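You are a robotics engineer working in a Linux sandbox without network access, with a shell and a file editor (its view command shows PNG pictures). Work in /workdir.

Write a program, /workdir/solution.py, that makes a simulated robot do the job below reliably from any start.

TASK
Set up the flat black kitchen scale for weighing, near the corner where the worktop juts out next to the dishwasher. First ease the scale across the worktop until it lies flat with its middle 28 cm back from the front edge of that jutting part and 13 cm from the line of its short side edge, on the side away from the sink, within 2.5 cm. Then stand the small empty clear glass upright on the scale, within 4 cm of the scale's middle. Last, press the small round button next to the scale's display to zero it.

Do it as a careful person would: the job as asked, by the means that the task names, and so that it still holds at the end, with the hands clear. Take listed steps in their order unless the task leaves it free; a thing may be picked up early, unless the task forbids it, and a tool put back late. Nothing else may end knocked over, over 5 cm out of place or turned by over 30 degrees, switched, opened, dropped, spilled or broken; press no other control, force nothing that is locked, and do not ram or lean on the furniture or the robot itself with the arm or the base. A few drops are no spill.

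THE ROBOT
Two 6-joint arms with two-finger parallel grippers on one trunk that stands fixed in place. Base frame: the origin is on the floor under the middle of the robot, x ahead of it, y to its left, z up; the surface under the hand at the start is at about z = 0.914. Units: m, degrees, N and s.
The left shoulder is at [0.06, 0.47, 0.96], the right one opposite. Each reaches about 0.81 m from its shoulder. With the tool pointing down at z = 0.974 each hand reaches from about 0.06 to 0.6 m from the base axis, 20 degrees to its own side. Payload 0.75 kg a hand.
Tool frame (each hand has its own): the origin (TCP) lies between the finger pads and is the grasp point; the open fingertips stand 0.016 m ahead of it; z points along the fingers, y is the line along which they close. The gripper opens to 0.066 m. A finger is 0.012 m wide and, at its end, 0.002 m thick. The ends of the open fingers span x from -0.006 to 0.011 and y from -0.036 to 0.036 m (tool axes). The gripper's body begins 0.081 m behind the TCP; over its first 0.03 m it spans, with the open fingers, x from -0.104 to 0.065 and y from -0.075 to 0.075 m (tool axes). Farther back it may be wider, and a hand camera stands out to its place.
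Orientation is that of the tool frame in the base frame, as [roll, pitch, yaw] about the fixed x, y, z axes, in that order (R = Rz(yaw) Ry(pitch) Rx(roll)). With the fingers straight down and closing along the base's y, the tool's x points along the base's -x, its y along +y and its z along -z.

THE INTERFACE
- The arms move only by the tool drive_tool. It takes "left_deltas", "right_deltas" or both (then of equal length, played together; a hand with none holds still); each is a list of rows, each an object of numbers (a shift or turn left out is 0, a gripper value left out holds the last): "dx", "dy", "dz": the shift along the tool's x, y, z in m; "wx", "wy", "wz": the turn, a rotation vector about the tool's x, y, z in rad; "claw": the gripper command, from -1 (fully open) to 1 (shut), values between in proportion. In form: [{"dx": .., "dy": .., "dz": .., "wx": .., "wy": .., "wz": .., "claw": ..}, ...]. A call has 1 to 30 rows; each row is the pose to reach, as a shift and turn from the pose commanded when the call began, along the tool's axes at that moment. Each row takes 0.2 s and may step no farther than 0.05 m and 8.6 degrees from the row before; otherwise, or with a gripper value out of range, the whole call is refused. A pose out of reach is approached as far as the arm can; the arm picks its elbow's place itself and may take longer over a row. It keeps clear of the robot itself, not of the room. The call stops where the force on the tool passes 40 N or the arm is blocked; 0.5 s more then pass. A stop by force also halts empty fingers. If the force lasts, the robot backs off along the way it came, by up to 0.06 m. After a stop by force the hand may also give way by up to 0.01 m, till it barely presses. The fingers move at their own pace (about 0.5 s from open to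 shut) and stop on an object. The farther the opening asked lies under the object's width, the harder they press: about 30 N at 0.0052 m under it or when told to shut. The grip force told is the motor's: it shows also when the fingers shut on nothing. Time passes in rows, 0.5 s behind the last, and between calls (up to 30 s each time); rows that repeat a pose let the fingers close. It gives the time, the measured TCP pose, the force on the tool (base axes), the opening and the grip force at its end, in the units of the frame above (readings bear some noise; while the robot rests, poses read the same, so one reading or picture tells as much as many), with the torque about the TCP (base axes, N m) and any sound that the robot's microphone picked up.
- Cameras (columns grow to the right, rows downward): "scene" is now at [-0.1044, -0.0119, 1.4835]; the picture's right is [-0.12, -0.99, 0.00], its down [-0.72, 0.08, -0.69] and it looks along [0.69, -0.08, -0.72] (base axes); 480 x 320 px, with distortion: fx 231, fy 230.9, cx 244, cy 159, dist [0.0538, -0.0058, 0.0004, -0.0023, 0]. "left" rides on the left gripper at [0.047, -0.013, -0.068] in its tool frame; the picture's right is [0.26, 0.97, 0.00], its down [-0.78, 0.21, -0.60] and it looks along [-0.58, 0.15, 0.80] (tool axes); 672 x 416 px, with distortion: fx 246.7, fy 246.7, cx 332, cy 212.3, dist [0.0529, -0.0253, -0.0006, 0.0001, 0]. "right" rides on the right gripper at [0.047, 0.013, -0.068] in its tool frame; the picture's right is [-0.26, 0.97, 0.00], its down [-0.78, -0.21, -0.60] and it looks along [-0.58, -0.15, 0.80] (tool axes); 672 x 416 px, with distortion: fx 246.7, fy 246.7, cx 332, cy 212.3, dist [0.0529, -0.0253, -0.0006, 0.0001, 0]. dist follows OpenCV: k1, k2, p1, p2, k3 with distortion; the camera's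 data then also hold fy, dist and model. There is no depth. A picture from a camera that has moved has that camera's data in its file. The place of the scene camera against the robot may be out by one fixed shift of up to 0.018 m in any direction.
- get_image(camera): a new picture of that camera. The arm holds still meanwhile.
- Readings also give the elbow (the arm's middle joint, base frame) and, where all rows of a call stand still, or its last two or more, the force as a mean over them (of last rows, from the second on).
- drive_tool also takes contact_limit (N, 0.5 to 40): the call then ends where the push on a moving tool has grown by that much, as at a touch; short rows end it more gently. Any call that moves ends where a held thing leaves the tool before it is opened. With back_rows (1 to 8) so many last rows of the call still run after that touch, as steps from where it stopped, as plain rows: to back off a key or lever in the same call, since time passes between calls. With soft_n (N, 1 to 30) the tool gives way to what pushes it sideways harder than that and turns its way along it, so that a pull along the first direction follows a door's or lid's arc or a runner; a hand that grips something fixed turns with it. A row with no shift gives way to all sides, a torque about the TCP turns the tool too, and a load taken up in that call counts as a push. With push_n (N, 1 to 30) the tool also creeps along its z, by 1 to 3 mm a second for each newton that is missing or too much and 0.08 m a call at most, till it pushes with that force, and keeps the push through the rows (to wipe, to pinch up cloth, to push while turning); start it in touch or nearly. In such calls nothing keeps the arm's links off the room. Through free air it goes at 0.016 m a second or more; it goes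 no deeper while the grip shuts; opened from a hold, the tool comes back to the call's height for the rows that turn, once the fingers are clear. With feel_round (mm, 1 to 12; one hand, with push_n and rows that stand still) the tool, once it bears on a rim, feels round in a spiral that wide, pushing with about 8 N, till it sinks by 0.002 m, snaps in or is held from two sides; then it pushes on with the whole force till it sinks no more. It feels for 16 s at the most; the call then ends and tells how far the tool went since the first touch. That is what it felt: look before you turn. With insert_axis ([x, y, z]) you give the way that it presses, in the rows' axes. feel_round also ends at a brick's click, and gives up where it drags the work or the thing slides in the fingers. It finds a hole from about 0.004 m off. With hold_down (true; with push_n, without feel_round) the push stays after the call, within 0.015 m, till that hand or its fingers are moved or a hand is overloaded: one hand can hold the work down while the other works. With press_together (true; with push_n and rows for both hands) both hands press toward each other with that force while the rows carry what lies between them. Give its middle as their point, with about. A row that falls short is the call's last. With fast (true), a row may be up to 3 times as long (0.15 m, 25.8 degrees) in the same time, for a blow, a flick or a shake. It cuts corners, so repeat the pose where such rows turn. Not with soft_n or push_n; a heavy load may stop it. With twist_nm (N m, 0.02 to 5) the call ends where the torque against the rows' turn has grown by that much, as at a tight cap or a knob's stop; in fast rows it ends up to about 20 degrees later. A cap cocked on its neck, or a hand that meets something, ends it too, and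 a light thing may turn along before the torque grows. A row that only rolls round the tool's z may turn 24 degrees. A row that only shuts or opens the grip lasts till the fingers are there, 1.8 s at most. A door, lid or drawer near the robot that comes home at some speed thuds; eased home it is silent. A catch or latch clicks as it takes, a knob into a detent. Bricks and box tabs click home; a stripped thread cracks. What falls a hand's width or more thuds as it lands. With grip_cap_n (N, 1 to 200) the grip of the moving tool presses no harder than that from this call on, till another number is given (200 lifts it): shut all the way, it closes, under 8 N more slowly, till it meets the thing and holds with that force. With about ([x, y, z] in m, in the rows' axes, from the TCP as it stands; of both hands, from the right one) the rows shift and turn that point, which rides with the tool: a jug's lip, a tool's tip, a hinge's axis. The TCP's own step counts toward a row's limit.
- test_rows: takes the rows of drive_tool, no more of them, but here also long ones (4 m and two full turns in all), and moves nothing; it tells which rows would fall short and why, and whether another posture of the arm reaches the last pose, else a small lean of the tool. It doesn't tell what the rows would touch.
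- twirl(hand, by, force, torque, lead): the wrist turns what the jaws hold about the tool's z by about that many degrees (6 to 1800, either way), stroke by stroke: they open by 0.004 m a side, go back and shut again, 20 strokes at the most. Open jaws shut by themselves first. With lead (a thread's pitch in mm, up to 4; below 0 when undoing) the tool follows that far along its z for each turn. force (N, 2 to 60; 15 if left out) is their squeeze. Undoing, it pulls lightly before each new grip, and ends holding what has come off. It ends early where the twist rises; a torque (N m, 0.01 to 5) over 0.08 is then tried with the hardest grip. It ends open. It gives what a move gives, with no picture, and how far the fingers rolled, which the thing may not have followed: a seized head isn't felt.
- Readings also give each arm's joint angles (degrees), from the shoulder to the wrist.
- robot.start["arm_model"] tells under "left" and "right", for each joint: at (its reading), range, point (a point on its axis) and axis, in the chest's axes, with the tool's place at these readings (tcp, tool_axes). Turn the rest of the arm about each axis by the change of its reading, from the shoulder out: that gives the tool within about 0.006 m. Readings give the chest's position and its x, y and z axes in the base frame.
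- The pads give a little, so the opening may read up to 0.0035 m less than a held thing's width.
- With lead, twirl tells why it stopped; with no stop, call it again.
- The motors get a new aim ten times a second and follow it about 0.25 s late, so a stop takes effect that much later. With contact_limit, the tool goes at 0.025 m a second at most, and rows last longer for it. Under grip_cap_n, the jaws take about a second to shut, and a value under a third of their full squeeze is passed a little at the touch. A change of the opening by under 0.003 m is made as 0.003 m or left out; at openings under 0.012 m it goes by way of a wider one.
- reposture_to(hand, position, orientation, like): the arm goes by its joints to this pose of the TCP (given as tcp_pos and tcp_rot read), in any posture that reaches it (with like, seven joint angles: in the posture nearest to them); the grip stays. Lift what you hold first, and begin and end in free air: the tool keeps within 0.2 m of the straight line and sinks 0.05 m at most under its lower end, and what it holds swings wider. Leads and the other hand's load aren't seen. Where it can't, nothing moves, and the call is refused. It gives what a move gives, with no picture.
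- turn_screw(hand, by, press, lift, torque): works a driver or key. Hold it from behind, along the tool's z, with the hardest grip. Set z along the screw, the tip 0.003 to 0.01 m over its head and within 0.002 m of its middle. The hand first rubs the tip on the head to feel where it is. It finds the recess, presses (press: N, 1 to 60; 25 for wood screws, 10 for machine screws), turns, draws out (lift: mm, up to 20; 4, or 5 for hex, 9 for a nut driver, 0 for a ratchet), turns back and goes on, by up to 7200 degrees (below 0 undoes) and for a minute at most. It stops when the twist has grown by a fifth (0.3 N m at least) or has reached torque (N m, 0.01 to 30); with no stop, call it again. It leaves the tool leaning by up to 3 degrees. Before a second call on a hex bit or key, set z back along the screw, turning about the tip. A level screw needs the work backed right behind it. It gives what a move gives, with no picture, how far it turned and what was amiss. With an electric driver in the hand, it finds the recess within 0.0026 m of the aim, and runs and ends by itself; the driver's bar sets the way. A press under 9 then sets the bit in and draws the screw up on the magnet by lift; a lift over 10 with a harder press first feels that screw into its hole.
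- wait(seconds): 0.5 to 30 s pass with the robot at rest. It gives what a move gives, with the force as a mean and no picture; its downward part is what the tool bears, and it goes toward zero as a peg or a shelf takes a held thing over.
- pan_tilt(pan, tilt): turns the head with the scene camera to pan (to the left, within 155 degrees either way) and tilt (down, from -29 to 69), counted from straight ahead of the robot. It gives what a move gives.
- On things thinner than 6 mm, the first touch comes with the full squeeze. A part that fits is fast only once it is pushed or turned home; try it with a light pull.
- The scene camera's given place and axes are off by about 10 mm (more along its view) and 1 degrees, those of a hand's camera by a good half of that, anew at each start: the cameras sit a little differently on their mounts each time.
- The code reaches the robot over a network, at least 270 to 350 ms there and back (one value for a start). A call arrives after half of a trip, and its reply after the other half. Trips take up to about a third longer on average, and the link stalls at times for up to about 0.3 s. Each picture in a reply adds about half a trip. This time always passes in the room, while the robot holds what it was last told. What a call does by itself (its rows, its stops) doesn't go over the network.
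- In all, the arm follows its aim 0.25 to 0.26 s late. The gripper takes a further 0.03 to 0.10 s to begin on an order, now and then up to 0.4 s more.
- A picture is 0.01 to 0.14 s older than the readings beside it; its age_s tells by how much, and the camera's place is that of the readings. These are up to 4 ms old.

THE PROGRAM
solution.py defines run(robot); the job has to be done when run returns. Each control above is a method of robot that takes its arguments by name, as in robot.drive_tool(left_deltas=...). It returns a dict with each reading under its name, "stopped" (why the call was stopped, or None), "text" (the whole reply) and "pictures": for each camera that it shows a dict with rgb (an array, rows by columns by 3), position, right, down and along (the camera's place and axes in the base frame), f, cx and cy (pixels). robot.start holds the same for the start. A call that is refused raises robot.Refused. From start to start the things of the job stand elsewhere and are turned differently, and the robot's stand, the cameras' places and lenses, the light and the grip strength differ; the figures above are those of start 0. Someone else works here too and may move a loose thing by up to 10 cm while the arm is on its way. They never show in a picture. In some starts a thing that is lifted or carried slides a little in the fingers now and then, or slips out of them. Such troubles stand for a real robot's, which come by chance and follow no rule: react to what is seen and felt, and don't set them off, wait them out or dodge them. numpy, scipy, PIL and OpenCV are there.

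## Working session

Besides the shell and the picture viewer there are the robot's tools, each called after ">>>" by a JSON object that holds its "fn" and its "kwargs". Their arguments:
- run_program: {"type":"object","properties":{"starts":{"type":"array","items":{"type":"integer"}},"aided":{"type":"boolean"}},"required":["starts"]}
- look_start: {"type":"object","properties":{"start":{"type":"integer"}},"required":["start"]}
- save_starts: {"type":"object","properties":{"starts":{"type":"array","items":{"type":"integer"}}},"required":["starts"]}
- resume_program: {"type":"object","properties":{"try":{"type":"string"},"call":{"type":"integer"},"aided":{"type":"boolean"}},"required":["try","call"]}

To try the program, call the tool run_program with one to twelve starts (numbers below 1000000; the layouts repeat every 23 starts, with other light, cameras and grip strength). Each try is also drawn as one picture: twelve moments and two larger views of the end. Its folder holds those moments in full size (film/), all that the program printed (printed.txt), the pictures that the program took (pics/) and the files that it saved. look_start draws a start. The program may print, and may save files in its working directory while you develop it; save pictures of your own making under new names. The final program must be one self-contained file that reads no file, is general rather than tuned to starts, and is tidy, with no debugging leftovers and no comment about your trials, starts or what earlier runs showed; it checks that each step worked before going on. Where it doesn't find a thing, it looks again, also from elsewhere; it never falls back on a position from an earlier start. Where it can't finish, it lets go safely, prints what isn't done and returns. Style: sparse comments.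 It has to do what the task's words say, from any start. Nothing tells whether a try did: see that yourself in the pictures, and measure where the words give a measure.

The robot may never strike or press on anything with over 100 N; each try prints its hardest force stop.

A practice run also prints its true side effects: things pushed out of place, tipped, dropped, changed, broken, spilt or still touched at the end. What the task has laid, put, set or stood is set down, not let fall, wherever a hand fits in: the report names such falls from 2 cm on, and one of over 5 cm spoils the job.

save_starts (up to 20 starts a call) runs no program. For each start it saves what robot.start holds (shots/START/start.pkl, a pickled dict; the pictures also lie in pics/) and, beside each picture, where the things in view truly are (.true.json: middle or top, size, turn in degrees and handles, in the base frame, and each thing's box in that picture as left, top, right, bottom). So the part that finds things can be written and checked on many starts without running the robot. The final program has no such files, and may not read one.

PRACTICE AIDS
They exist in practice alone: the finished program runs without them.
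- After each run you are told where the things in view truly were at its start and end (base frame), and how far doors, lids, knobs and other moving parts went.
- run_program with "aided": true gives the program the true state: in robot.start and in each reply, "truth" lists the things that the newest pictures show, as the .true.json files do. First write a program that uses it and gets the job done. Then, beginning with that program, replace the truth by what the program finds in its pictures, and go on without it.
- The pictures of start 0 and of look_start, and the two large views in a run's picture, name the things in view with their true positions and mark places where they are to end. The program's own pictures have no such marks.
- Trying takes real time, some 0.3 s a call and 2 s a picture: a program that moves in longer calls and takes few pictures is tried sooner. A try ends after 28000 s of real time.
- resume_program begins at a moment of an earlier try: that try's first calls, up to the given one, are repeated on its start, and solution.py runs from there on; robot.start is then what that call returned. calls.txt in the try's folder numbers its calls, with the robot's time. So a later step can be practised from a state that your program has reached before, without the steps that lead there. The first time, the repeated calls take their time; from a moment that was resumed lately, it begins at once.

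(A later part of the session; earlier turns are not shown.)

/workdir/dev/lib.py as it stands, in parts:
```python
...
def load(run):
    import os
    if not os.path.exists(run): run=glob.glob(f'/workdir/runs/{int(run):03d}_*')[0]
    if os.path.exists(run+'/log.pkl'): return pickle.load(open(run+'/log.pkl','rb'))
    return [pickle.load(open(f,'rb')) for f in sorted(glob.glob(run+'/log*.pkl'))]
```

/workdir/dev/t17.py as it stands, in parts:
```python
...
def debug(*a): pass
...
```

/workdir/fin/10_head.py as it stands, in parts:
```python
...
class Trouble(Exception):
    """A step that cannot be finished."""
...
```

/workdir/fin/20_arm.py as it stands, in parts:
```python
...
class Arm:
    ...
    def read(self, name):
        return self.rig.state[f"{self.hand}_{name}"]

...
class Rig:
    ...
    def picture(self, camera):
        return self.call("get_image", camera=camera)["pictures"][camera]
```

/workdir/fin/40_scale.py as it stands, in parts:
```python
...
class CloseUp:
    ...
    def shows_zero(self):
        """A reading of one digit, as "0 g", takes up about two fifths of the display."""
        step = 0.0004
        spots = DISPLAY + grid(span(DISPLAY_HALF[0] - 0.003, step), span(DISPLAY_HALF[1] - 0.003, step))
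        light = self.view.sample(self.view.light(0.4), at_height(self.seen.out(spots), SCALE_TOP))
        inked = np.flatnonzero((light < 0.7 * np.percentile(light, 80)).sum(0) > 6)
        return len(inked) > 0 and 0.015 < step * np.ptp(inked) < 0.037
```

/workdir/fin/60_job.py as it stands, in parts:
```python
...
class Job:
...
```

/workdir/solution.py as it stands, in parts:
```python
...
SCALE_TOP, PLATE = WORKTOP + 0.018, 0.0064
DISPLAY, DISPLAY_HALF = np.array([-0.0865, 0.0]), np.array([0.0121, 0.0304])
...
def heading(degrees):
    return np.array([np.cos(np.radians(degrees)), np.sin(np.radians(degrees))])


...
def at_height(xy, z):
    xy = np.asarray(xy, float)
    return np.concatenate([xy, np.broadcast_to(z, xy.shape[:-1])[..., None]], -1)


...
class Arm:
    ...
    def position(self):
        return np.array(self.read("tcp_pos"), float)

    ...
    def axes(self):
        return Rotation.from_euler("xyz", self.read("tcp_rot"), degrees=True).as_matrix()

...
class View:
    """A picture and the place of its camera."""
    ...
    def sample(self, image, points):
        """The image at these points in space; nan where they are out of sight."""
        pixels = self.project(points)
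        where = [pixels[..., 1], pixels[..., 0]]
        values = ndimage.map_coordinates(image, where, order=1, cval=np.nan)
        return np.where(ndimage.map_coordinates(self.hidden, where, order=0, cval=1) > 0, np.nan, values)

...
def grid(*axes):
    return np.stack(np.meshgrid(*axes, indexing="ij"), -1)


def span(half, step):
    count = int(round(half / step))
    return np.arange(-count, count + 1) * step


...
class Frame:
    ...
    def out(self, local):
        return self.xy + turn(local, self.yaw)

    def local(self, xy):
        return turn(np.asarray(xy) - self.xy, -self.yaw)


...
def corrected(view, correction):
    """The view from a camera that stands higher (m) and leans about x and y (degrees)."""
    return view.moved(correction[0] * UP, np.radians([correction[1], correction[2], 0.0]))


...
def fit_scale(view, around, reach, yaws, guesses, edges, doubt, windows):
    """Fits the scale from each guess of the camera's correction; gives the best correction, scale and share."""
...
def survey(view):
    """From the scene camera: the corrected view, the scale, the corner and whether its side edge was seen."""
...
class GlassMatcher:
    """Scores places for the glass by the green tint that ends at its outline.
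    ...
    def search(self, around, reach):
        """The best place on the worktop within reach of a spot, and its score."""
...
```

View /workdir/pics/v.png

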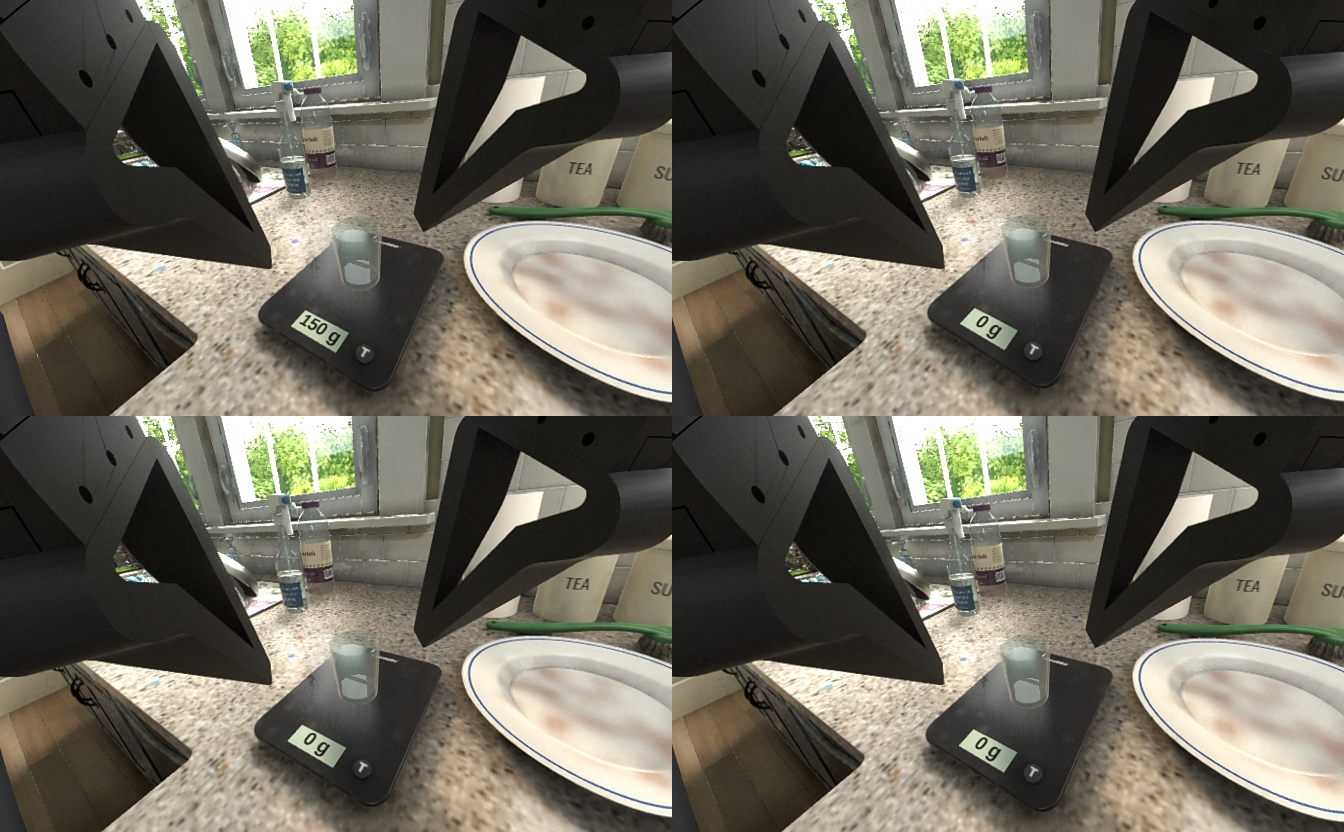

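```bash
cd /workdir; cat > dev/t21.py <<'E'
import sys,json,glob
sys.path.insert(0,'/workdir')
from solution import *
np.set_printoptions(precision=4,suppress=True,linewidth=170)
def pv(p):
    d=json.load(open(p[:-3]+'json')); d['rgb']=cv2.imread(p)[:,:,::-1]; return View(d)
ims=[]
for n in (149,179,204,229,259,285):
    v=pv(f'runs/044_start205/pics/{n}_right.png')
    c,seen,share=fit_scale(v,np.array([.5,-.17]),.14,span(21,3),[(0,0,0)]+[(0,*3*heading(w)) for w in range(0,360,90)],scale_edges,[.007,4,4],(.014,.008,.004,.003))
    view=corrected(v,c)
    step=.0004
    spots = DISPLAY + grid(span(DISPLAY_HALF[0] - 0.003, step), span(DISPLAY_HALF[1] - 0.003, step))
    light = view.sample(view.light(0.4), at_height(seen.out(spots), SCALE_TOP))
    inked = np.flatnonzero((light < 0.7 * np.percentile(light, 80)).sum(0) > 6)
    print(n,c,seen.xy,seen.yaw,share,step*np.ptp(inked),inked[[0,-1]],light.shape)
    spots = DISPLAY + grid(span(DISPLAY_HALF[0] + 0.006, step), span(DISPLAY_HALF[1] + 0.006, step))
    im=view.sample(view.light(0.4), at_height(seen.out(spots), SCALE_TOP))[::-1,::-1]
    im=cv2.cvtColor(np.uint8(im),cv2.COLOR_GRAY2BGR); cv2.rectangle(im,(22,22),(im.shape[1]-23,im.shape[0]-23),(0,0,255))
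    ims.append(cv2.resize(im,None,fx=2,fy=2))
cv2.imwrite('pics/v.png',np.vstack([np.hstack(ims[:3]),np.hstack(ims[3:])]))
E
python3 dev/t21.py
```

```text
149 [ 0.0088 -0.7826 -0.2237] [ 0.5077 -0.1528] 0.8533422553931913 0.7727272727272727 0.0504 [  1 127] (47, 137)
179 [ 0.0082 -0.7187 -0.3674] [ 0.5075 -0.1529] 0.7799474374261673 0.7727272727272727 0.0412 [  0 103] (47, 137)
204 [ 0.0092 -0.7518 -0.288 ] [ 0.5081 -0.1532] 0.9717139752450391 0.75 0.041600000000000005 [  0 104] (47, 137)
229 [ 0.0092 -0.7005 -0.2512] [ 0.508  -0.1526] 1.104258968346389 0.7272727272727273 0.041600000000000005 [  0 104] (47, 137)
259 [ 0.0067 -1.0448 -0.6895] [ 0.5081 -0.1565] 1.157258097466119 0.7045454545454546 0.0424 [  0 106] (47, 137)
285 [ 0.0086 -0.7005 -0.2553] [ 0.5077 -0.1528] 0.9119555811284868 0.7954545454545454 0.0412 [  0 103] (47, 137)
```

View /workdir/pics/v.png

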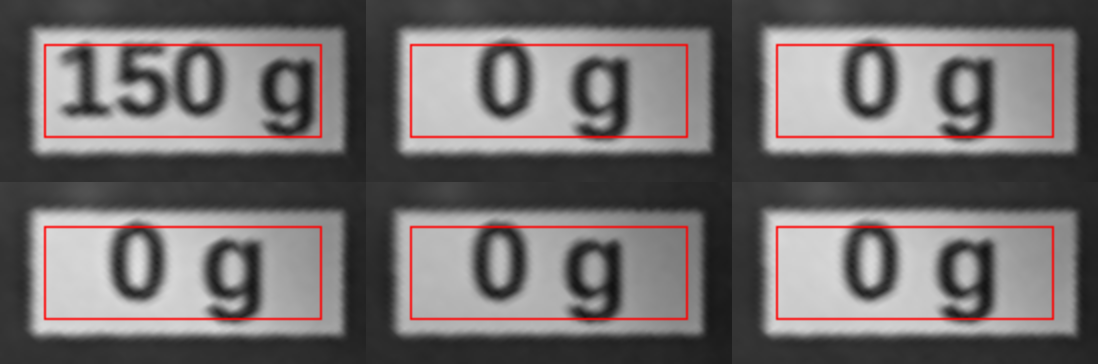

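```bash
cd /workdir; cat > dev/t22.py <<'E'
import sys,json,glob,pickle,os
os.environ['OMP_NUM_THREADS']='1'
sys.path.insert(0,'/workdir')
from solution import *
from multiprocessing import Pool
def pv(p):
    d=json.load(open(p[:-3]+'json')); d['rgb']=cv2.imread(p)[:,:,::-1]; return View(d)
def one(p):
    v=pv(p)
    if v.position[2]<1.12 or v.axes[1,2]<0.3 or v.position[0]<0.2: return None
    try:
        c,seen,share=fit_scale(v,np.array([.5,-.14]),.14,span(36,3),[(0,0,0)]+[(0,*3*heading(w)) for w in range(0,360,90)],scale_edges,[.007,4,4],(.014,.008,.004,.003))
    except Exception as e: return None
    if share<.4: return None
    view=corrected(v,c); step=.0004
    spots = DISPLAY + grid(span(DISPLAY_HALF[0] - 0.003, step), span(DISPLAY_HALF[1] - 0.003, step))
    return p,share,view.sample(view.light(0.4), at_height(seen.out(spots), SCALE_TOP))
ps=[]
for d in sorted(glob.glob('runs/0[234]*_start*')):
    q=sorted(glob.glob(d+'/pics/*_right.png'))
    if len(q)>5: ps+=q[-4:]
print(len(ps))
with Pool(2) as P: R=[r for r in P.map(one,ps,4) if r]
pickle.dump(R,open('dev/displays.pkl','wb')); print(len(R))
E
time python3 dev/t22.py 2>&1 | tail -3
cat > dev/t23.py <<'E'
import pickle,numpy as np,cv2
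from scipy import ndimage
R=pickle.load(open('dev/displays.pkl','rb'))
def w(m):
    i=np.flatnonzero(m.sum(0)>6); return .4*np.ptp(i) if len(i) else 0
out=[]
for p,s,l in R:
    if np.isnan(l).any(): print('nan',p); continue
    out.append((w(l<.7*np.percentile(l,80)),w(l<.7*ndimage.grey_closing(l,25,mode='nearest')),w(l<.8*ndimage.grey_closing(l,25,mode='nearest')),p,s,l))
for k in range(3): print(np.sort(np.round([o[k] for o in out])).astype(int))
out.sort(key=lambda o:o[1])
odd=[o for o in out if not (22<o[1]<28 or 46<o[1]<52) or abs(o[0]-o[1])>4]
for o in odd: print(np.round(o[:3],1),o[3],round(o[4],2))
ims=[np.uint8(o[5][::-1,::-1]) for o in odd]
while len(ims)%6 or not ims: ims.append(np.zeros((47,137),np.uint8))
cv2.imwrite('pics/v.png',np.vstack([np.hstack(ims[i:i+6]) for i in range(0,len(ims),6)]))
E
python3 dev/t23.py
```

```text
252
123
[29 29 29 29 29 29 29 29 29 29 29 29 29 29 29 29 29 29 29 29 29 29 29 29
 29 29 29 30 30 30 30 30 30 30 30 30 30 30 30 30 30 30 30 30 30 30 30 30
 30 30 30 30 30 30 30 30 30 30 30 30 30 30 30 30 30 30 30 41 41 47 48 48
 48 48 48 48 48 48 48 48 48 48 48 48 48 48 48 48 48 48 48 48 49 49 49 49
 49 49 49 49 49 49 49 49 49 49 49 49 49 50 50 50 50 50 50 50 50 50 50 50
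 50 52 54]
[28 29 29 29 29 29 29 29 29 29 29 29 29 29 29 29 29 29 29 29 29 29 29 29
 29 29 29 29 29 29 29 29 29 29 29 29 29 30 30 30 30 30 30 30 30 30 30 30
 30 30 30 30 30 30 30 30 30 30 30 30 30 30 30 30 30 30 30 30 30 48 48 48
 48 48 48 48 48 48 48 48 48 48 48 48 48 48 48 49 49 49 49 49 49 49 49 49
 49 49 49 49 49 49 49 49 49 49 49 49 49 50 50 50 50 50 50 50 50 50 50 50
 51 52 54]
[29 30 30 30 30 30 30 30 30 30 30 30 30 30 30 30 30 30 30 30 30 30 30 30
 30 30 30 30 30 30 30 30 30 30 30 30 30 30 30 30 30 30 30 30 30 30 30 30
 30 30 30 30 30 30 30 30 30 30 30 30 30 30 31 31 31 31 31 31 31 48 49 49
 49 49 50 50 50 50 50 50 50 50 50 50 50 50 50 50 50 50 50 50 50 50 50 50
 50 50 50 50 50 50 50 50 50 50 50 50 50 50 50 50 50 50 50 50 50 50 50 51
 51 53 54]
[29.2 28.4 29.2] runs/024_start36/pics/219_right.png 0.7
[29.6 28.8 29.6] runs/020_start15/pics/240_right.png 0.66
[28.8 28.8 29.6] runs/020_start17/pics/168_right.png 0.75
[29.2 28.8 30. ] runs/021_start17/pics/216_right.png 0.73
[29.6 28.8 29.6] runs/022_start40/pics/177_right.png 0.64
[29.2 28.8 29.6] runs/023_start23/pics/341_right.png 0.77
[29.2 28.8 29.6] runs/023_start23/pics/366_right.png 0.77
[29.2 28.8 29.6] runs/023_start23/pics/395_right.png 0.77
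[29.2 28.8 29.6] runs/023_start23/pics/425_right.png 0.75
[29.2 28.8 29.6] runs/023_start36/pics/090_right.png 0.77
[29.2 28.8 30. ] runs/023_start36/pics/138_right.png 0.73
[28.8 28.8 29.6] runs/024_start23/pics/824_right.png 0.75
[29.6 28.8 29.6] runs/026_start36/pics/276_right.png 0.8
[29.2 28.8 29.6] runs/028_start33/pics/332_right.png 0.7
[29.2 28.8 29.6] runs/028_start51/pics/316_right.png 0.73
[29.2 28.8 29.6] runs/032_start105/pics/195_right.png 0.82
[29.6 28.8 30. ] runs/037_start111/pics/169_right.png 0.82
[29.6 28.8 30. ] runs/042_start109/pics/221_right.png 0.77
[29.2 28.8 29.6] runs/044_start200/pics/174_right.png 0.84
[28.8 28.8 29.6] runs/044_start201/pics/293_right.png 0.61
[29.6 29.2 30. ] runs/020_start11/pics/199_right.png 0.84
[29.2 29.2 30. ] runs/020_start14/pics/219_right.png 0.73
[29.2 29.2 30. ] runs/020_start18/pics/241_right.png 0.8
[29.2 29.2 30. ] runs/021_start13/pics/197_right.png 0.66
[29.2 29.2 30. ] runs/022_start25/pics/213_right.png 0.73
[29.2 29.2 30. ] runs/023_start51/pics/143_right.png 0.75
[29.2 29.2 30. ] runs/023_start63/pics/240_right.png 0.89
[29.2 29.2 30. ] runs/024_start51/pics/051_right.png 0.68
[29.6 29.2 30. ] runs/027_start23/pics/460_right.png 0.75
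[29.6 29.2 30. ] runs/032_start100/pics/210_right.png 0.75
[30.  29.2 30.4] runs/032_start101/pics/218_right.png 0.82
[29.2 29.2 30. ] runs/032_start103/pics/224_right.png 0.82
[29.2 29.2 30. ] runs/037_start108/pics/177_right.png 0.82
[29.2 29.2 30.4] runs/037_start109/pics/182_right.png 0.77
[29.6 29.2 30. ] runs/040_start28/pics/234_right.png 0.82
[29.6 29.2 30. ] runs/041_start107/pics/254_right.png 0.7
[29.6 29.2 30. ] runs/043_start100/pics/269_right.png 0.77
[29.6 29.6 30. ] runs/020_start16/pics/181_right.png 0.68
[29.2 29.6 30.4] runs/020_start18/pics/272_right.png 0.84
[29.6 29.6 30.4] runs/021_start22/pics/214_right.png 0.66
[29.6 29.6 30. ] runs/022_start26/pics/169_right.png 0.64
[29.6 29.6 30.4] runs/022_start28/pics/186_right.png 0.89
[29.6 29.6 30.4] runs/023_start51/pics/104_right.png 0.75
[29.6 29.6 30.4] runs/028_start43/pics/429_right.png 0.84
[29.6 29.6 30. ] runs/028_start63/pics/156_right.png 0.8
[29.6 29.6 30. ] runs/032_start104/pics/153_right.png 0.66
[29.6 29.6 30. ] runs/032_start106/pics/212_right.png 0.84
[29.6 29.6 30.4] runs/037_start110/pics/215_right.png 0.66
[30.  29.6 30.4] runs/037_start113/pics/174_right.png 0.64
[30.  29.6 30.4] runs/037_start120/pics/225_right.png 0.84
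[29.6 29.6 30.4] runs/038_start100/pics/259_right.png 0.7
[30.  29.6 30.4] runs/039_start104/pics/189_right.png 0.66
[29.6 29.6 30.4] runs/044_start202/pics/165_right.png 0.86
[29.2 29.6 30. ] runs/044_start203/pics/167_right.png 0.84
[30.  29.6 30.4] runs/044_start206/pics/168_right.png 0.84
[29.6 29.6 30. ] runs/044_start207/pics/189_right.png 0.8
[29.6 29.6 30.4] runs/044_start208/pics/255_right.png 0.7
[29.6 29.6 30.4] runs/044_start209/pics/195_right.png 0.84
[29.6 29.6 30. ] runs/044_start210/pics/229_right.png 0.77
[30.  30.  30.8] runs/020_start19/pics/168_right.png 0.75
[30. 30. 30.] runs/021_start21/pics/181_right.png 0.8
[30.  30.  30.8] runs/032_start107/pics/214_right.png 0.73
[30.4 30.  30.4] runs/037_start114/pics/154_right.png 0.75
[41.2 30.  30.8] runs/044_start205/pics/259_right.png 0.8
[41.2 30.  30.4] runs/044_start205/pics/285_right.png 0.8
[30.4 30.4 30.8] runs/021_start20/pics/208_right.png 0.86
[30.4 30.4 31.2] runs/032_start102/pics/214_right.png 0.66
[30.4 30.4 30.8] runs/037_start112/pics/219_right.png 0.77
[30.4 30.4 30.8] runs/044_start211/pics/189_right.png 0.84
[51.6 52.  52.8] runs/022_start40/pics/155_right.png 0.66
[54.4 54.4 54.4] runs/032_start106/pics/188_right.png 0.77
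real	3m25.527s
user	6m44.115s
sys	0m0.622s
```

View /workdir/runs/044_start201/film.png

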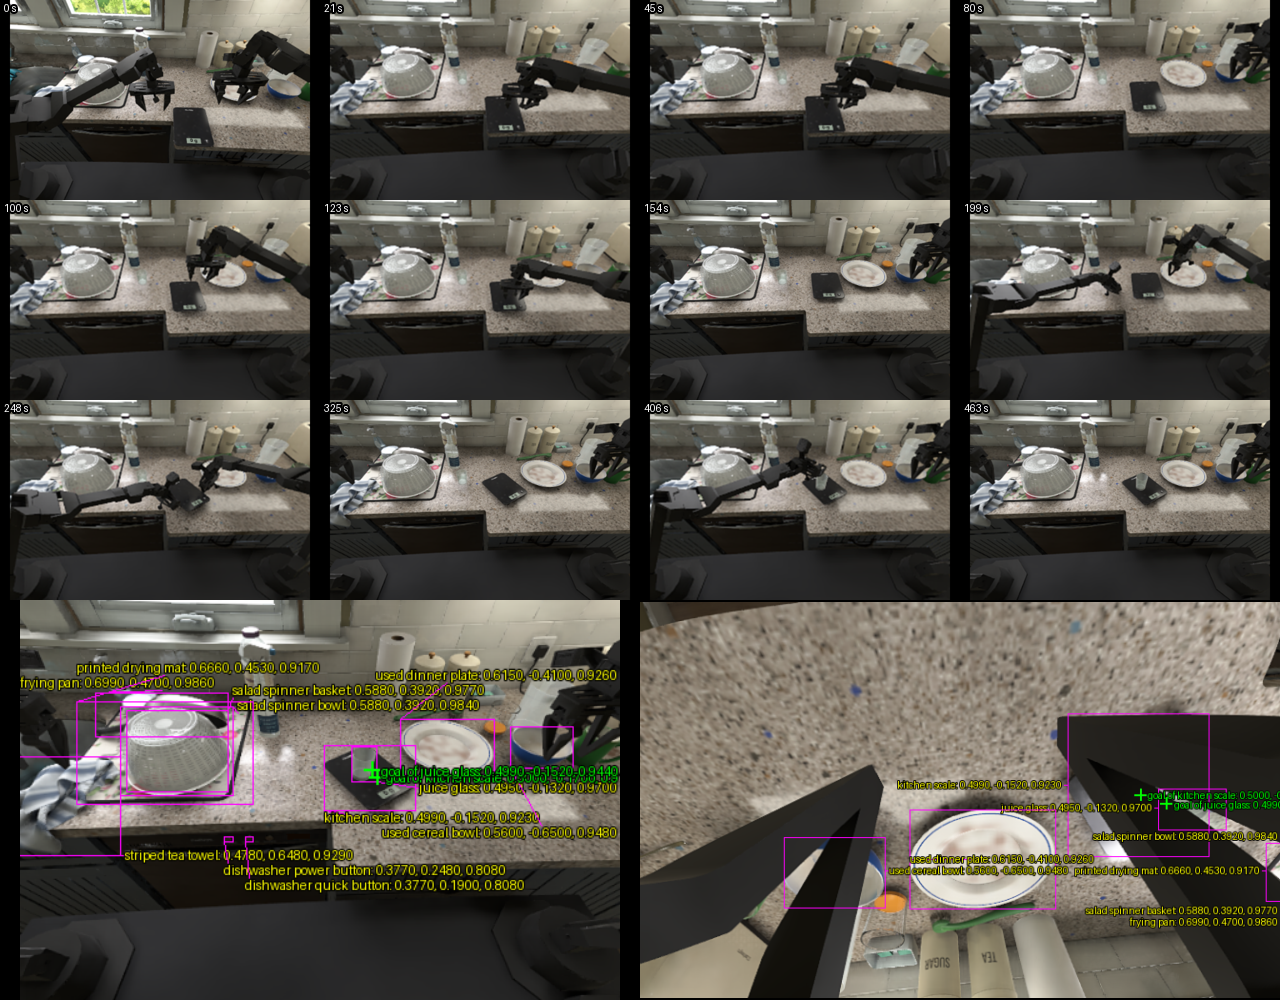

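```bash
cd /workdir; cat > dev/t24.py <<'E'
import sys,json,glob
sys.path.insert(0,'/workdir')
from solution import *
np.set_printoptions(precision=3,suppress=True,linewidth=170)
def pv(p):
    d=json.load(open(p[:-3]+'json')); d['rgb']=cv2.imread(p)[:,:,::-1]; return View(d)
for d in sys.argv[1:]:
  print(d)
  for p in sorted(glob.glob(d+'/pics/*.png'))[3:]:
    if 'scene' not in p: print(p[-13:-4],end=' '); continue
    r=survey(pv(p))
    if not r: print('\n',p[-13:-4],'none'); continue
    scene,scale,corner,ss=r
    g,s=GlassMatcher(scene,.7).search(corner.out([.36,.15]),.17)
    print('\n',p[-13:-4],'err',np.array([.28,-.13])-corner.local(scale.xy),scale.xy,round(scale.yaw,1),round(corner.yaw,1),ss,'glass',g,round(s,2))
E
python3 dev/t24.py runs/044_start201 runs/044_start210 runs/044_start208 runs/044_start204; ls runs/044_start201/film; grep -v -E 'drive_tool$|get_image$|reposture_to$' runs/044_start210/calls.txt
```

```text
runs/044_start201
003_right 
 006_scene err [ 0.179 -0.038] [ 0.3   -0.117] 0.9 0.2 False glass [0.543 0.096 0.961] 0.44
009_right 013_right 
 019_scene err [ 0.18  -0.038] [ 0.3   -0.117] 0.8 0.1 False glass [0.538 0.096 0.965] 0.45
022_right 
 058_scene err [ 0.063 -0.013] [ 0.418 -0.149] 1.9 0.0 True glass [0.54  0.099 0.965] 0.45
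060_right 065_right 
 072_scene err [ 0.063 -0.013] [ 0.418 -0.149] 1.9 0.1 True glass [0.54  0.097 0.965] 0.44
074_right 
 111_scene err [-0.02 -0.  ] [ 0.499 -0.165] -0.0 0.3 True glass [0.552 0.095 0.951] 0.44
/114_left 134_right 
 180_scene err [ 0.076 -0.016] [ 0.403 -0.151] 31.9 0.4 True glass [0.532 0.091 0.967] 0.46
182_right 187_right 
 220_scene err [-0.    -0.017] [ 0.479 -0.15 ] 32.8 0.4 True glass [0.521 0.089 0.979] 0.43
/222_left /224_left /228_left /231_left /233_left /235_left 
 247_scene err [-0.001 -0.017] [ 0.481 -0.147] 33.0 0.2 True glass [0.685 0.154 0.947] 0.15

 267_scene err [-0.    -0.017] [ 0.478 -0.15 ] 33.3 0.5 True glass [0.685 0.148 0.951] 0.13
269_right 275_right 277_right 
 291_scene err [ 0.001 -0.017] [ 0.476 -0.152] 33.2 0.6 True glass [0.67  0.146 0.947] 0.12
293_right runs/044_start210
003_right 
 006_scene err [ 0.145 -0.017] [ 0.367 -0.138] 1.8 1.3 True glass [0.527 0.157 0.957] 0.4
009_right 013_right 
 019_scene err [0.111 0.071] [ 0.398 -0.23 ] 1.5 1.4 True glass [0.513 0.151 0.961] 0.41
022_right 026_right 
 032_scene err [0.111 0.071] [ 0.399 -0.229] 1.5 1.4 True glass [0.505 0.149 0.969] 0.39
035_right 
 069_scene err [ 0.112 -0.01 ] [ 0.4  -0.15] -0.8 1.5 True glass [0.509 0.147 0.967] 0.4
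071_right 075_right 
 108_scene err [ 0.049 -0.005] [ 0.457 -0.155] -0.1 1.6 True glass [0.518 0.148 0.951] 0.41
110_right 115_right 
 146_scene err [ 0.    -0.003] [ 0.511 -0.152] -0.7 1.3 True glass [0.524 0.154 0.957] 0.4
/148_left /151_left /156_left /159_left /164_left /166_left 
 182_scene err [ 0.001 -0.002] [ 0.505 -0.158] -0.9 1.6 True glass [0.736 0.275 0.979] 0.07

 203_scene err [ 0.    -0.003] [ 0.51  -0.151] -0.6 1.3 True glass [0.751 0.284 0.979] 0.08
205_right 210_right 213_right 
 227_scene err [ 0.001 -0.003] [ 0.505 -0.155] -0.7 1.5 True glass [0.742 0.272 0.971] 0.08
229_right runs/044_start208
003_right 
 006_scene err [ 0.137 -0.035] [ 0.381 -0.065] 0.5 0.3 False glass [0.646 0.205 0.947] 0.36
009_right 016_right 
 049_scene err [ 0.053 -0.031] [ 0.464 -0.081] -0.2 -0.3 True glass [0.645 0.215 0.955] 0.37
/052_left /059_left 
 091_scene err [0.052 0.005] [ 0.466 -0.123] 0.2 0.1 True glass [0.647 0.208 0.947] 0.38
093_right 097_right 
 125_scene err [0.001 0.005] [ 0.519 -0.123] -1.2 0.1 True glass [0.65  0.209 0.947] 0.37
/127_left /130_left /136_left /139_left /143_left /148_left 
 158_scene err [0.001 0.005] [ 0.519 -0.124] -1.3 0.1 True glass [0.596 0.109 0.967] 0.44
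160_right /165_left /168_left /170_left /177_left /182_left /188_left /193_left 
 206_scene err [0.001 0.006] [ 0.512 -0.126] -1.4 0.3 True glass [0.698 0.187 0.947] 0.13

 225_scene err [0.001 0.005] [ 0.517 -0.123] -1.1 0.1 True glass [0.599 0.334 0.979] 0.17
227_right 230_right 234_right 
 253_scene err [0.001 0.005] [ 0.518 -0.124] -1.1 0.2 True glass [0.608 0.337 0.971] 0.18
255_right runs/044_start204
003_right 
 006_scene err [0.151 0.068] [ 0.334 -0.183] 0.2 0.7 True glass [0.532 0.155 0.955] 0.35
009_right 015_right 
 052_scene err [ 0.148 -0.003] [ 0.349 -0.11 ] -1.9 -0.1 True glass [0.547 0.16  0.955] 0.35
055_right 059_right 
 097_scene err [ 0.056 -0.   ] [ 0.432 -0.111] -1.0 -0.3 True glass [0.533 0.161 0.955] 0.37
099_right 103_right 
 135_scene err [-0.001  0.007] [ 0.487 -0.123] -1.9 0.0 True glass [0.525 0.154 0.957] 0.36
/137_left /140_left /147_left /152_left /158_left /163_left 
 177_scene err [-0.     0.006] [ 0.48  -0.123] -1.3 0.1 True glass [0.724 0.32  0.967] 0.13

 196_scene err [-0.002  0.007] [ 0.487 -0.122] -1.8 -0.0 True glass [0.737 0.326 0.967] 0.13
198_right 205_right 207_right 
 224_scene err [-0.001  0.007] [ 0.485 -0.122] -1.8 -0.0 True glass [0.733 0.325 0.967] 0.14
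226_right 00_0s.png
01_21s.png
02_45s.png
03_80s.png
04_100s.png
05_123s.png
06_154s.png
07_199s.png
08_248s.png
09_325s.png
10_406s.png
11_463s.png
4 5.5 s pan_tilt
```

```bash
cd /workdir; python3 - <<'E'
import cv2,numpy as np
d='runs/044_start201/'
ims=[cv2.imread(d+f'pics/{n}.png')[::-1,::-1] for n in ('060_right','065_right','114_left','134_right')]
ims+=[cv2.resize(cv2.imread(d+f'film/{n}.png'),(672,416)) for n in ('07_199s','08_248s')]
cv2.imwrite('pics/v.png',np.vstack([np.hstack(ims[i:i+2]) for i in (0,2,4)]))
print(cv2.imread(d+'film/07_199s.png').shape)
E
sed -n '88,155p' runs/044_start201/calls.txt | awk '{printf "%s %s %s | ", $1,$2,substr($4,1,5)} NR%8==0{print ""}'
```

```text
(400, 640, 3)
88 151.7 drive | 89 153.4 repos | 90 153.8 get_i | 91 162.8 drive | 92 163.2 get_i | 93 168.8 drive | 94 170.4 drive | 95 172.4 drive | 
96 173.7 drive | 97 174.8 drive | 98 175.8 drive | 99 176.8 drive | 100 177.9 drive | 101 179.0 drive | 102 180.0 drive | 103 181.1 drive | 
104 182.1 drive | 105 183.2 drive | 106 184.2 drive | 107 185.3 drive | 108 186.3 drive | 109 189.4 drive | 110 189.8 get_i | 111 198.7 drive | 
112 200.3 drive | 113 202.4 drive | 114 203.6 drive | 115 204.7 drive | 116 205.7 drive | 117 206.8 drive | 118 207.8 drive | 119 208.9 drive | 
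120 210.0 drive | 121 211.0 drive | 122 212.1 drive | 123 213.2 drive | 124 214.2 drive | 125 215.2 drive | 126 217.7 drive | 127 220.1 drive | 
128 222.6 drive | 129 225.1 drive | 130 227.5 drive | 131 230.0 drive | 132 232.4 drive | 133 234.9 drive | 134 237.4 drive | 135 239.8 drive | 
136 242.3 drive | 137 243.4 drive | 138 244.5 drive | 139 246.1 drive | 140 248.2 drive | 141 249.3 drive | 142 250.7 drive | 143 257.1 drive | 
144 258.9 drive | 145 263.6 drive | 146 265.7 repos | 147 267.6 drive | 148 269.6 drive | 149 271.0 repos | 150 271.4 get_i | 151 276.2 drive | 
152 276.6 get_i | 153 283.2 drive | 154 285.0 drive | 155 286.1 drive | 
```

View /workdir/pics/v.png

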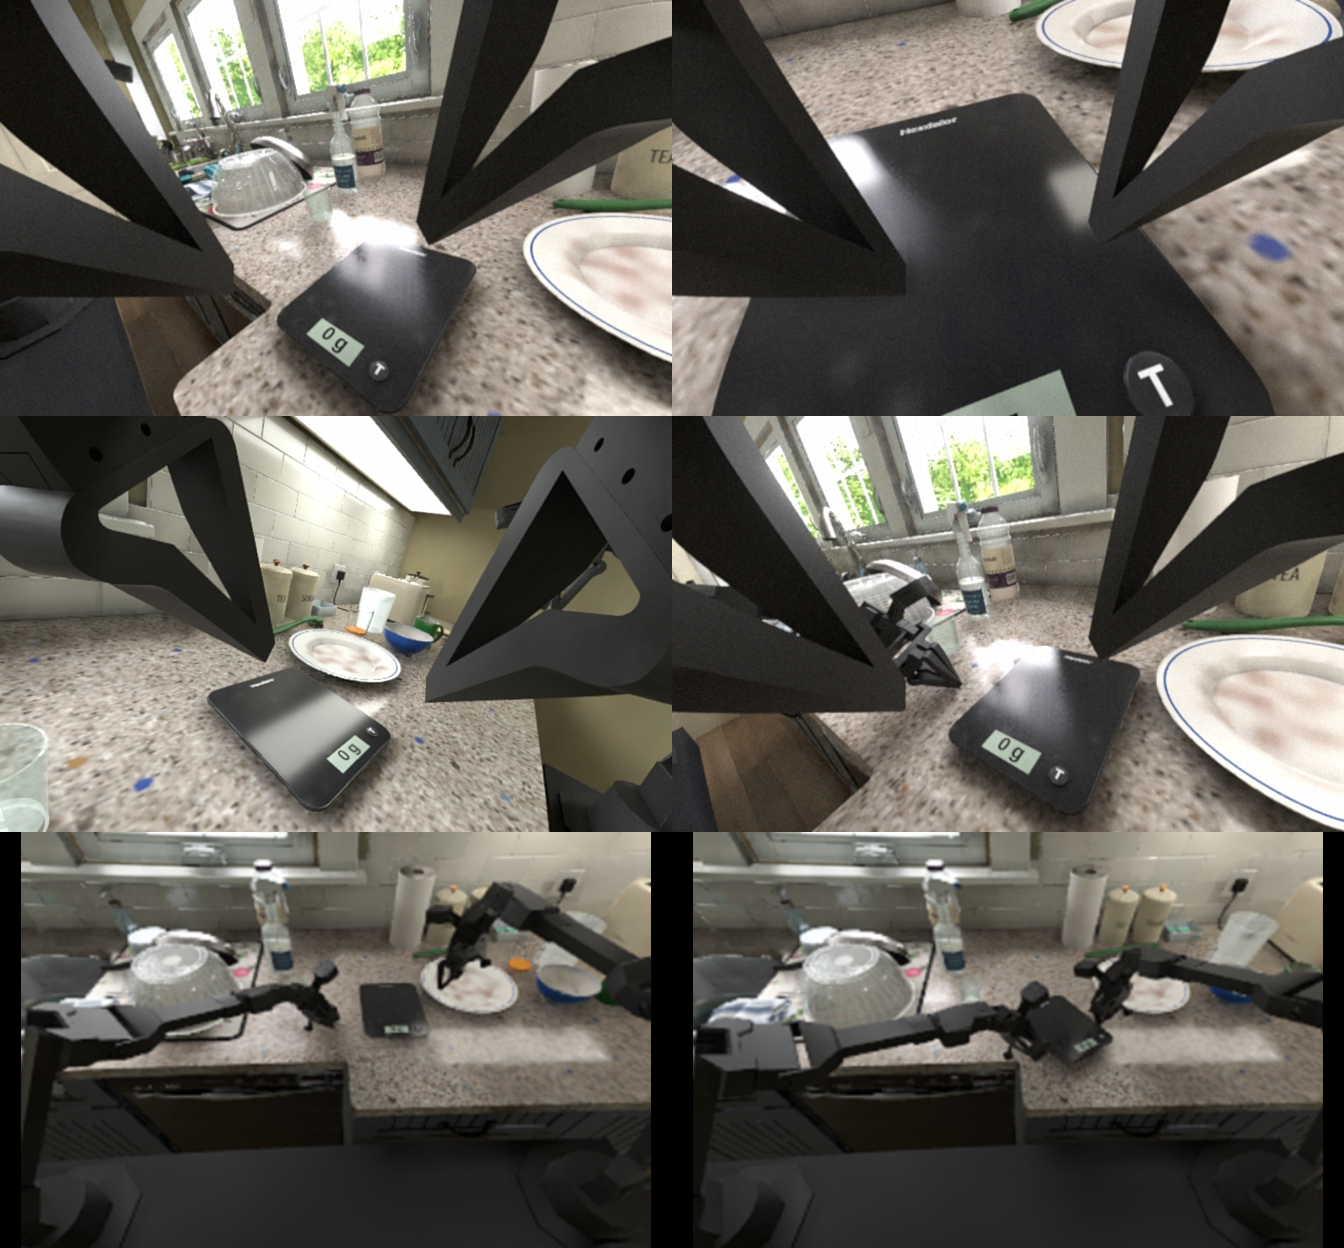

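```bash
cd /workdir; grep -n -E 'repos|get_i|pan' runs/044_start201/calls.txt | head -24 | tr '\n' '|'
for d in src fin; do python3 - $d <<'E'
import sys
f=sys.argv[1]+'/40_scale.py'; s=open(f).read()
a="        inked = np.flatnonzero((light < 0.7 * np.percentile(light, 80)).sum(0) > 6)\n"
assert a in s
s=s.replace(a,'''        ground = ndimage.grey_closing(light, 25, mode="nearest")
        inked = np.flatnonzero((light < 0.7 * ground).sum(0) > 6)
''').replace('takes up about two fifths of the display','takes up about half of the display')
open(f,'w').write(s)
E
done
cat > dev/x8.py <<'E'
_sq=Rig.squeeze
def _sq2(self,shifts,force):
    debug('squeeze',np.round(shifts*1000,1).tolist())
    r=_sq(self,shifts,force); self.picture('scene'); return r
Rig.squeeze=_sq2
def _stop(self): raise Trouble('stop')
Job.fetch_glass=_stop
E
sh dev/build.sh dev/x8.py
```

```text
1:1 2.0 s reposture_to|2:2 3.8 s reposture_to|3:3 4.2 s get_image|4:4 5.9 s pan_tilt|5:5 6.2 s get_image|7:7 12.4 s get_image|10:10 23.1 s get_image|14:14 29.8 s reposture_to|15:15 30.2 s get_image|17:17 35.6 s get_image|45:45 80.2 s reposture_to|46:46 80.5 s get_image|48:48 85.6 s get_image|51:51 95.3 s get_image|56:56 103.7 s reposture_to|57:57 104.0 s get_image|59:59 109.5 s get_image|89:89 153.4 s reposture_to|90:90 153.8 s get_image|92:92 163.2 s get_image|110:110 189.8 s get_image|146:146 265.7 s reposture_to|149:149 271.0 s reposture_to|150:150 271.4 s get_image|
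```

>>> {"fn": "resume_program", "kwargs": {"try": "runs/044_start201", "call": 89, "aided": true}}

```text
start 201: the program ran to its end; ended at 265 s after 68 calls; force stops 0; side effects: none; picture: runs/045_start201/film.png
truly, at the start (base frame, m): kitchen scale middle [0.321, -0.122, 0.923], turned -90.0 degrees; near end of the bench top [0.655, -0.095, 0.914], turned -90.0 degrees; juice glass middle [0.563, 0.086, 0.952], turned 68.0 degrees; kitchen scale tare button middle [0.235, -0.177, 0.933], slid to -0.0 (shut 0.0, open 0.002); dishwasher start button middle [0.377, 0.132, 0.808], slid to -0.0 (shut 0.0, open 0.003); dishwasher quick button middle [0.377, 0.19, 0.808], slid to -0.0 (shut 0.0, open 0.003); dishwasher power button middle [0.377, 0.248, 0.808], slid to -0.0 (shut 0.0, open 0.003); spray trigger middle [0.715, 0.115, 1.144], turned to -0.0 degrees (shut 0.0, open 22.0); used dinner plate middle [0.615, -0.41, 0.926], turned -90.0 degrees
truly, at the end (base frame, m): kitchen scale middle [0.502, -0.167, 0.923], turned -94.0 degrees; near end of the bench top [0.655, -0.095, 0.914], turned -90.0 degrees; juice glass middle [0.563, 0.086, 0.952], turned 68.0 degrees; kitchen scale tare button middle [0.412, -0.215, 0.933], slid to -0.0 (shut 0.0, open 0.002); salad spinner bowl middle [0.588, 0.392, 0.984], turned -90.0 degrees; salad spinner basket middle [0.588, 0.392, 0.977], turned -90.0 degrees; striped tea towel middle [0.478, 0.648, 0.929], its own corners [[0.507, 0.755, 0.843], [0.314, 0.615, 0.861], [0.511, 0.55, 0.921], [0.376, 0.661, 0.941]], 25% lying open; used dinner plate middle [0.615, -0.41, 0.926], turned -90.0 degrees; used cereal bowl middle [0.56, -0.65, 0.948], turned -90.0 degrees;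 dishwasher power button middle [0.377, 0.248, 0.808], slid to -0.0 (shut 0.0, open 0.003); frying pan middle [0.699, 0.47, 0.986], turned 77.0 degrees; dishwasher quick button middle [0.377, 0.19, 0.808], slid to -0.0 (shut 0.0, open 0.003); printed drying mat middle [0.666, 0.453, 0.917], turned -90.0 degrees
truly, parts that move: kitchen scale tare button slides from 0 (shut) to 2 (open) mm: -0 at the start, -0 to -0 on the way, -0 at the end; dishwasher start button slides from 0 (shut) to 3 (open) mm: -0 at the start, -0 to -0 on the way, -0 at the end; dishwasher quick button slides from 0 (shut) to 3 (open) mm: -0 at the start, -0 to -0 on the way, -0 at the end; dishwasher power button slides from 0 (shut) to 3 (open) mm: -0 at the start, -0 to -0 on the way, -0 at the end; spray trigger turns from 0 (shut) to 22 (open) degrees: -0 at the start, -0 to -0 on the way, -0 at the end; cutlery drawer slides from 0 (shut) to 590 (open) mm: 0 at the start, 0 to 0 on the way, 0 at the end; utensil drawer slides from 0 (shut) to 590 (open) mm: 0 at the start, 0 to 0 on the way, 0 at the end
Not done: stop
```

```bash
cd /workdir; cut -c1-230 runs/045_start201/dbg.txt
```

```text
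[0]    TRUTH right scale[ 0.52  -0.171  0.923]y-91t0 glass[0.563 0.086 0.952]y68t0
[1] scale error [-0.0204 -0.0002] [ 0.4982 -0.1653] 0.019 0.341 True
[1] hint [0.5452 0.0929 0.955 ] 0.442
[1] hint [0.5452 0.0929 0.955 ] 0.442
[2] close left 0.591 (array([ 0.5265, -0.1726]), 0.0133, array([-5.2,  2.5,  3.5])) [ 0.0014  0.0036 -0.0076] 0.587
[2] stance left 45 -50.0 1 0.559 [-0.05   0.085]
[2] felt [ 3.   7.   1.1  1.2  2.   2.3  5.9  3.3  1.4 -0.  -0. ]
[2] seat   t 187.5 [ 0.4678 -0.0559  0.9265] e [ 0 -1  5] q [-53  42  61   6  37  -1] F [ 0  0 10] w 0.0
[3] close right 0.591 (array([ 0.5409, -0.1717]), 0.0099, array([ 0.1, -2.7,  0.8])) [-0.0071 -0.0056  0.0075] 0.77
[3] stance right 12 50.0 1 0.477 [-0.05  -0.085]
[3] felt [ 3.3  2.3  4.   3.7  3.6  2.7  2.1  1.3  0.1 -0. ]
[3] seat   t 214.2 [ 0.4878 -0.2845  0.9293] e [ 1 -2  6] q [ 21  21  87   7  67 -31] F [-7 -2 11] w 0.0
[3] squeeze [[0.0, -0.0], [-0.0, 0.0]]
[4] push   t 217.7 [ 0.471  -0.0745  0.9267] e [0 0 0] q [-54  46  52   6  43  -2] F [-15  23   0] w 0.0
[4] push   t 217.7 [ 0.4878 -0.2654  0.9294] e [0 0 0] q [ 23  23  84   6  69 -28] F [-17  -8  -2] w 0.0
[4] squeeze [[-18.3, 0.4], [-16.1, 0.4]]
[5]    TRUTH scene scale[ 0.518 -0.171  0.923]y-92t0 glass[0.563 0.086 0.952]y68t0
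[5] push   t 220.6 [ 0.4694 -0.0781  0.9272] e [0 0 0] q [-55  47  50   9  44  -5] F [-13  31   0] w 0.0
[5] push   t 220.6 [ 0.4847 -0.265   0.9297] e [0 0 0] q [ 24  22  86   5  68 -25] F [24 -3 10] w 0.0
[5] squeeze [[-17.0, 1.7], [-13.6, 1.7]]
[6]    TRUTH scene scale[ 0.514 -0.174  0.923]y-94t0 glass[0.563 0.086 0.952]y68t0
[6] push   t 223.6 [ 0.4689 -0.0779  0.9276] e [0 0 0] q [-56  47  50  11  44  -8] F [-3 27  3] w 0.0
[6] push   t 223.6 [ 0.4763 -0.2651  0.9302] e [0 0 0] q [ 25  20  88   4  67 -23] F [ 25 -13  11] w 0.0
[6] squeeze [[-16.6, 1.7], [-6.9, 1.7]]
[7]    TRUTH scene scale[ 0.509 -0.172  0.923]y-95t0 glass[0.563 0.086 0.952]y68t0
[7] push   t 226.6 [ 0.4647 -0.0757  0.9281] e [0 0 0] q [-56  46  52  13  43 -10] F [24 -4 10] w 0.0
[7] push   t 226.6 [ 0.4692 -0.2632  0.9303] e [0 0 0] q [ 25  19  89   4  66 -22] F [ 23 -17  11] w 0.0
[7] squeeze [[-13.2, 0.0], [-1.2, 0.0]]
[8]    TRUTH scene scale[ 0.506 -0.171  0.923]y-95t0 glass[0.563 0.086 0.952]y68t0
[8] push   t 229.5 [ 0.4627 -0.0743  0.9281] e [0 0 0] q [-56  45  54  14  43 -12] F [25 -4  8] w 0.0
[8] push   t 229.5 [ 0.4675 -0.2618  0.9301] e [0 0 0] q [ 26  19  89   4  66 -21] F [ 15 -18   4] w 0.0
[8] squeeze [[-11.6, -1.1], [0.2, -1.1]]
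[9]    TRUTH scene scale[ 0.504 -0.169  0.923]y-95t0 glass[0.563 0.086 0.952]y68t0
[9] push   t 232.5 [ 0.4597 -0.072   0.9282] e [0 0 0] q [-57  45  55  15  42 -14] F [27  2  8] w 0.0
[9] push   t 232.5 [ 0.4653 -0.2597  0.9304] e [0 0 0] q [ 26  19  90   4  66 -21] F [ 11 -20   7] w 0.0
[9] squeeze [[-9.2, -2.9], [1.9, -2.9]]
[10]    TRUTH scene scale[ 0.503 -0.168  0.923]y-95t0 glass[0.563 0.086 0.952]y68t0
[10] push   t 235.4 [ 0.4587 -0.0711  0.9286] e [0 0 0] q [-57  44  56  16  42 -16] F [24 10  5] w 0.0
[10] push   t 235.4 [ 0.4647 -0.259   0.9305] e [0 0 0] q [ 26  19  90   3  66 -21] F [  6 -22   6] w 0.0
[10] squeeze [[-8.4, -3.5], [2.4, -3.5]]
[10]    ! 238.8 drive_tool stopped in row 8 (left hand): the arm was blocked (hand on something outside); the commanded pose is now the measured one
[11]    TRUTH scene scale[ 0.502 -0.167  0.923]y-94t0 glass[0.563 0.086 0.952]y68t0
[11] push   t 238.8 [ 0.4574 -0.0718  0.9286] e [0 0 0] q [-57  44  55  17  43 -17] F [  6 -11   3] w 0.0
[11] push   t 238.8 [ 0.4635 -0.2587  0.9305] e [0 0 0] q [ 26  19  90   3  66 -22] F [-7 -2 -2] w 0.0
[11] pushed False 2 [-0.0204 -0.0003]
[12] scale error [-0.0027 -0.0048] [ 0.482  -0.1554] -3.428 -0.016 True
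```

```bash
cd /workdir; cat > solution.py <<'E'
def run(robot):
    s=robot.start
    for h in ('left','right'):
        print(h,s[h+'_tcp_pos'],s[h+'_tcp_rot'],s[h+'_contact_force'],s[h+'_joint angles'])
    print(s['text'][:300].split('\n')[0])
    robot.get_image(camera='scene')
E
```

```text
(no output)
```

>>> {"fn": "resume_program", "kwargs": {"try": "runs/044_start201", "call": 127}}

```text
start 201: the program ran to its end; ended at 221 s after 1 calls; force stops 0; side effects: scale is still touched; picture: runs/046_start201/film.png
truly, at the start (base frame, m): kitchen scale middle [0.321, -0.122, 0.923], turned -90.0 degrees; near end of the bench top [0.655, -0.095, 0.914], turned -90.0 degrees; juice glass middle [0.563, 0.086, 0.952], turned 68.0 degrees; kitchen scale tare button middle [0.235, -0.177, 0.933], slid to -0.0 (shut 0.0, open 0.002); dishwasher start button middle [0.377, 0.132, 0.808], slid to -0.0 (shut 0.0, open 0.003); dishwasher quick button middle [0.377, 0.19, 0.808], slid to -0.0 (shut 0.0, open 0.003); dishwasher power button middle [0.377, 0.248, 0.808], slid to -0.0 (shut 0.0, open 0.003); spray trigger middle [0.715, 0.115, 1.144], turned to -0.0 degrees (shut 0.0, open 22.0); used dinner plate middle [0.615, -0.41, 0.926], turned -90.0 degrees
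truly, at the end (base frame, m): kitchen scale middle [0.522, -0.157, 0.923], turned -96.0 degrees; near end of the bench top [0.655, -0.095, 0.914], turned -90.0 degrees; juice glass middle [0.563, 0.086, 0.952], turned 68.0 degrees; kitchen scale tare button middle [0.431, -0.202, 0.933], slid to -0.0 (shut 0.0, open 0.002); cutlery drawer middle [0.526, -0.34, 0.751], slid to 0.0 (shut 0.0, open 0.59); used dinner plate middle [0.615, -0.41, 0.926], turned -90.0 degrees; dishwasher start button middle [0.377, 0.132, 0.808], slid to -0.0 (shut 0.0, open 0.003); dishwasher quick button middle [0.377, 0.19, 0.808], slid to -0.0 (shut 0.0, open 0.003); spray bottle middle [0.728, 0.143, 1.053], turned -115.0 degrees; dishwasher power button middle [0.377, 0.248, 0.808], slid to -0.0 (shut 0.0, open 0.003); spray trigger middle [0.715, 0.115, 1.144], turned to -0.0 degrees (shut 0.0, open 22.0); dish brush middle [0.8, -0.415, 0.934], turned -88.0 degrees; utensil drawer middle [0.522, -0.34, 0.564], slid to 0.0 (shut 0.0, open 0.59); used cereal bowl middle [0.56, -0.65, 0.948], turned -90.0 degrees; tumbler middle [0.71, -0.61, 0.96], turned -90.0 degrees; kitchen roll middle [0.9, -0.28, 1.029], turned -90.0 degrees
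truly, parts that move: kitchen scale tare button slides from 0 (shut) to 2 (open) mm: -0 at the start, -0 to -0 on the way, -0 at the end; dishwasher start button slides from 0 (shut) to 3 (open) mm: -0 at the start, -0 to -0 on the way, -0 at the end; dishwasher quick button slides from 0 (shut) to 3 (open) mm: -0 at the start, -0 to -0 on the way, -0 at the end; dishwasher power button slides from 0 (shut) to 3 (open) mm: -0 at the start, -0 to -0 on the way, -0 at the end; spray trigger turns from 0 (shut) to 22 (open) degrees: -0 at the start, -0 to -0 on the way, -0 at the end; cutlery drawer slides from 0 (shut) to 590 (open) mm: 0 at the start, 0 to 0 on the way, 0 at the end; utensil drawer slides from 0 (shut) to 590 (open) mm: 0 at the start, 0 to 0 on the way, 0 at the end
left [0.4747, -0.0581, 0.9241] [179.4, 41.5, 120.8] [-10.5, 17.4, 1.1] [50.3, 42.8, 0.0, 59.8, 8.9, 36.5, -13.9]
right [0.4791, -0.2464, 0.9316] [177.4, 7.2, -132.6] [16.8, -1.3, 10.7] [25.9, 22.0, 0.0, 84.8, 5.5, 67.6, -23.5]
clock: 220.1
```

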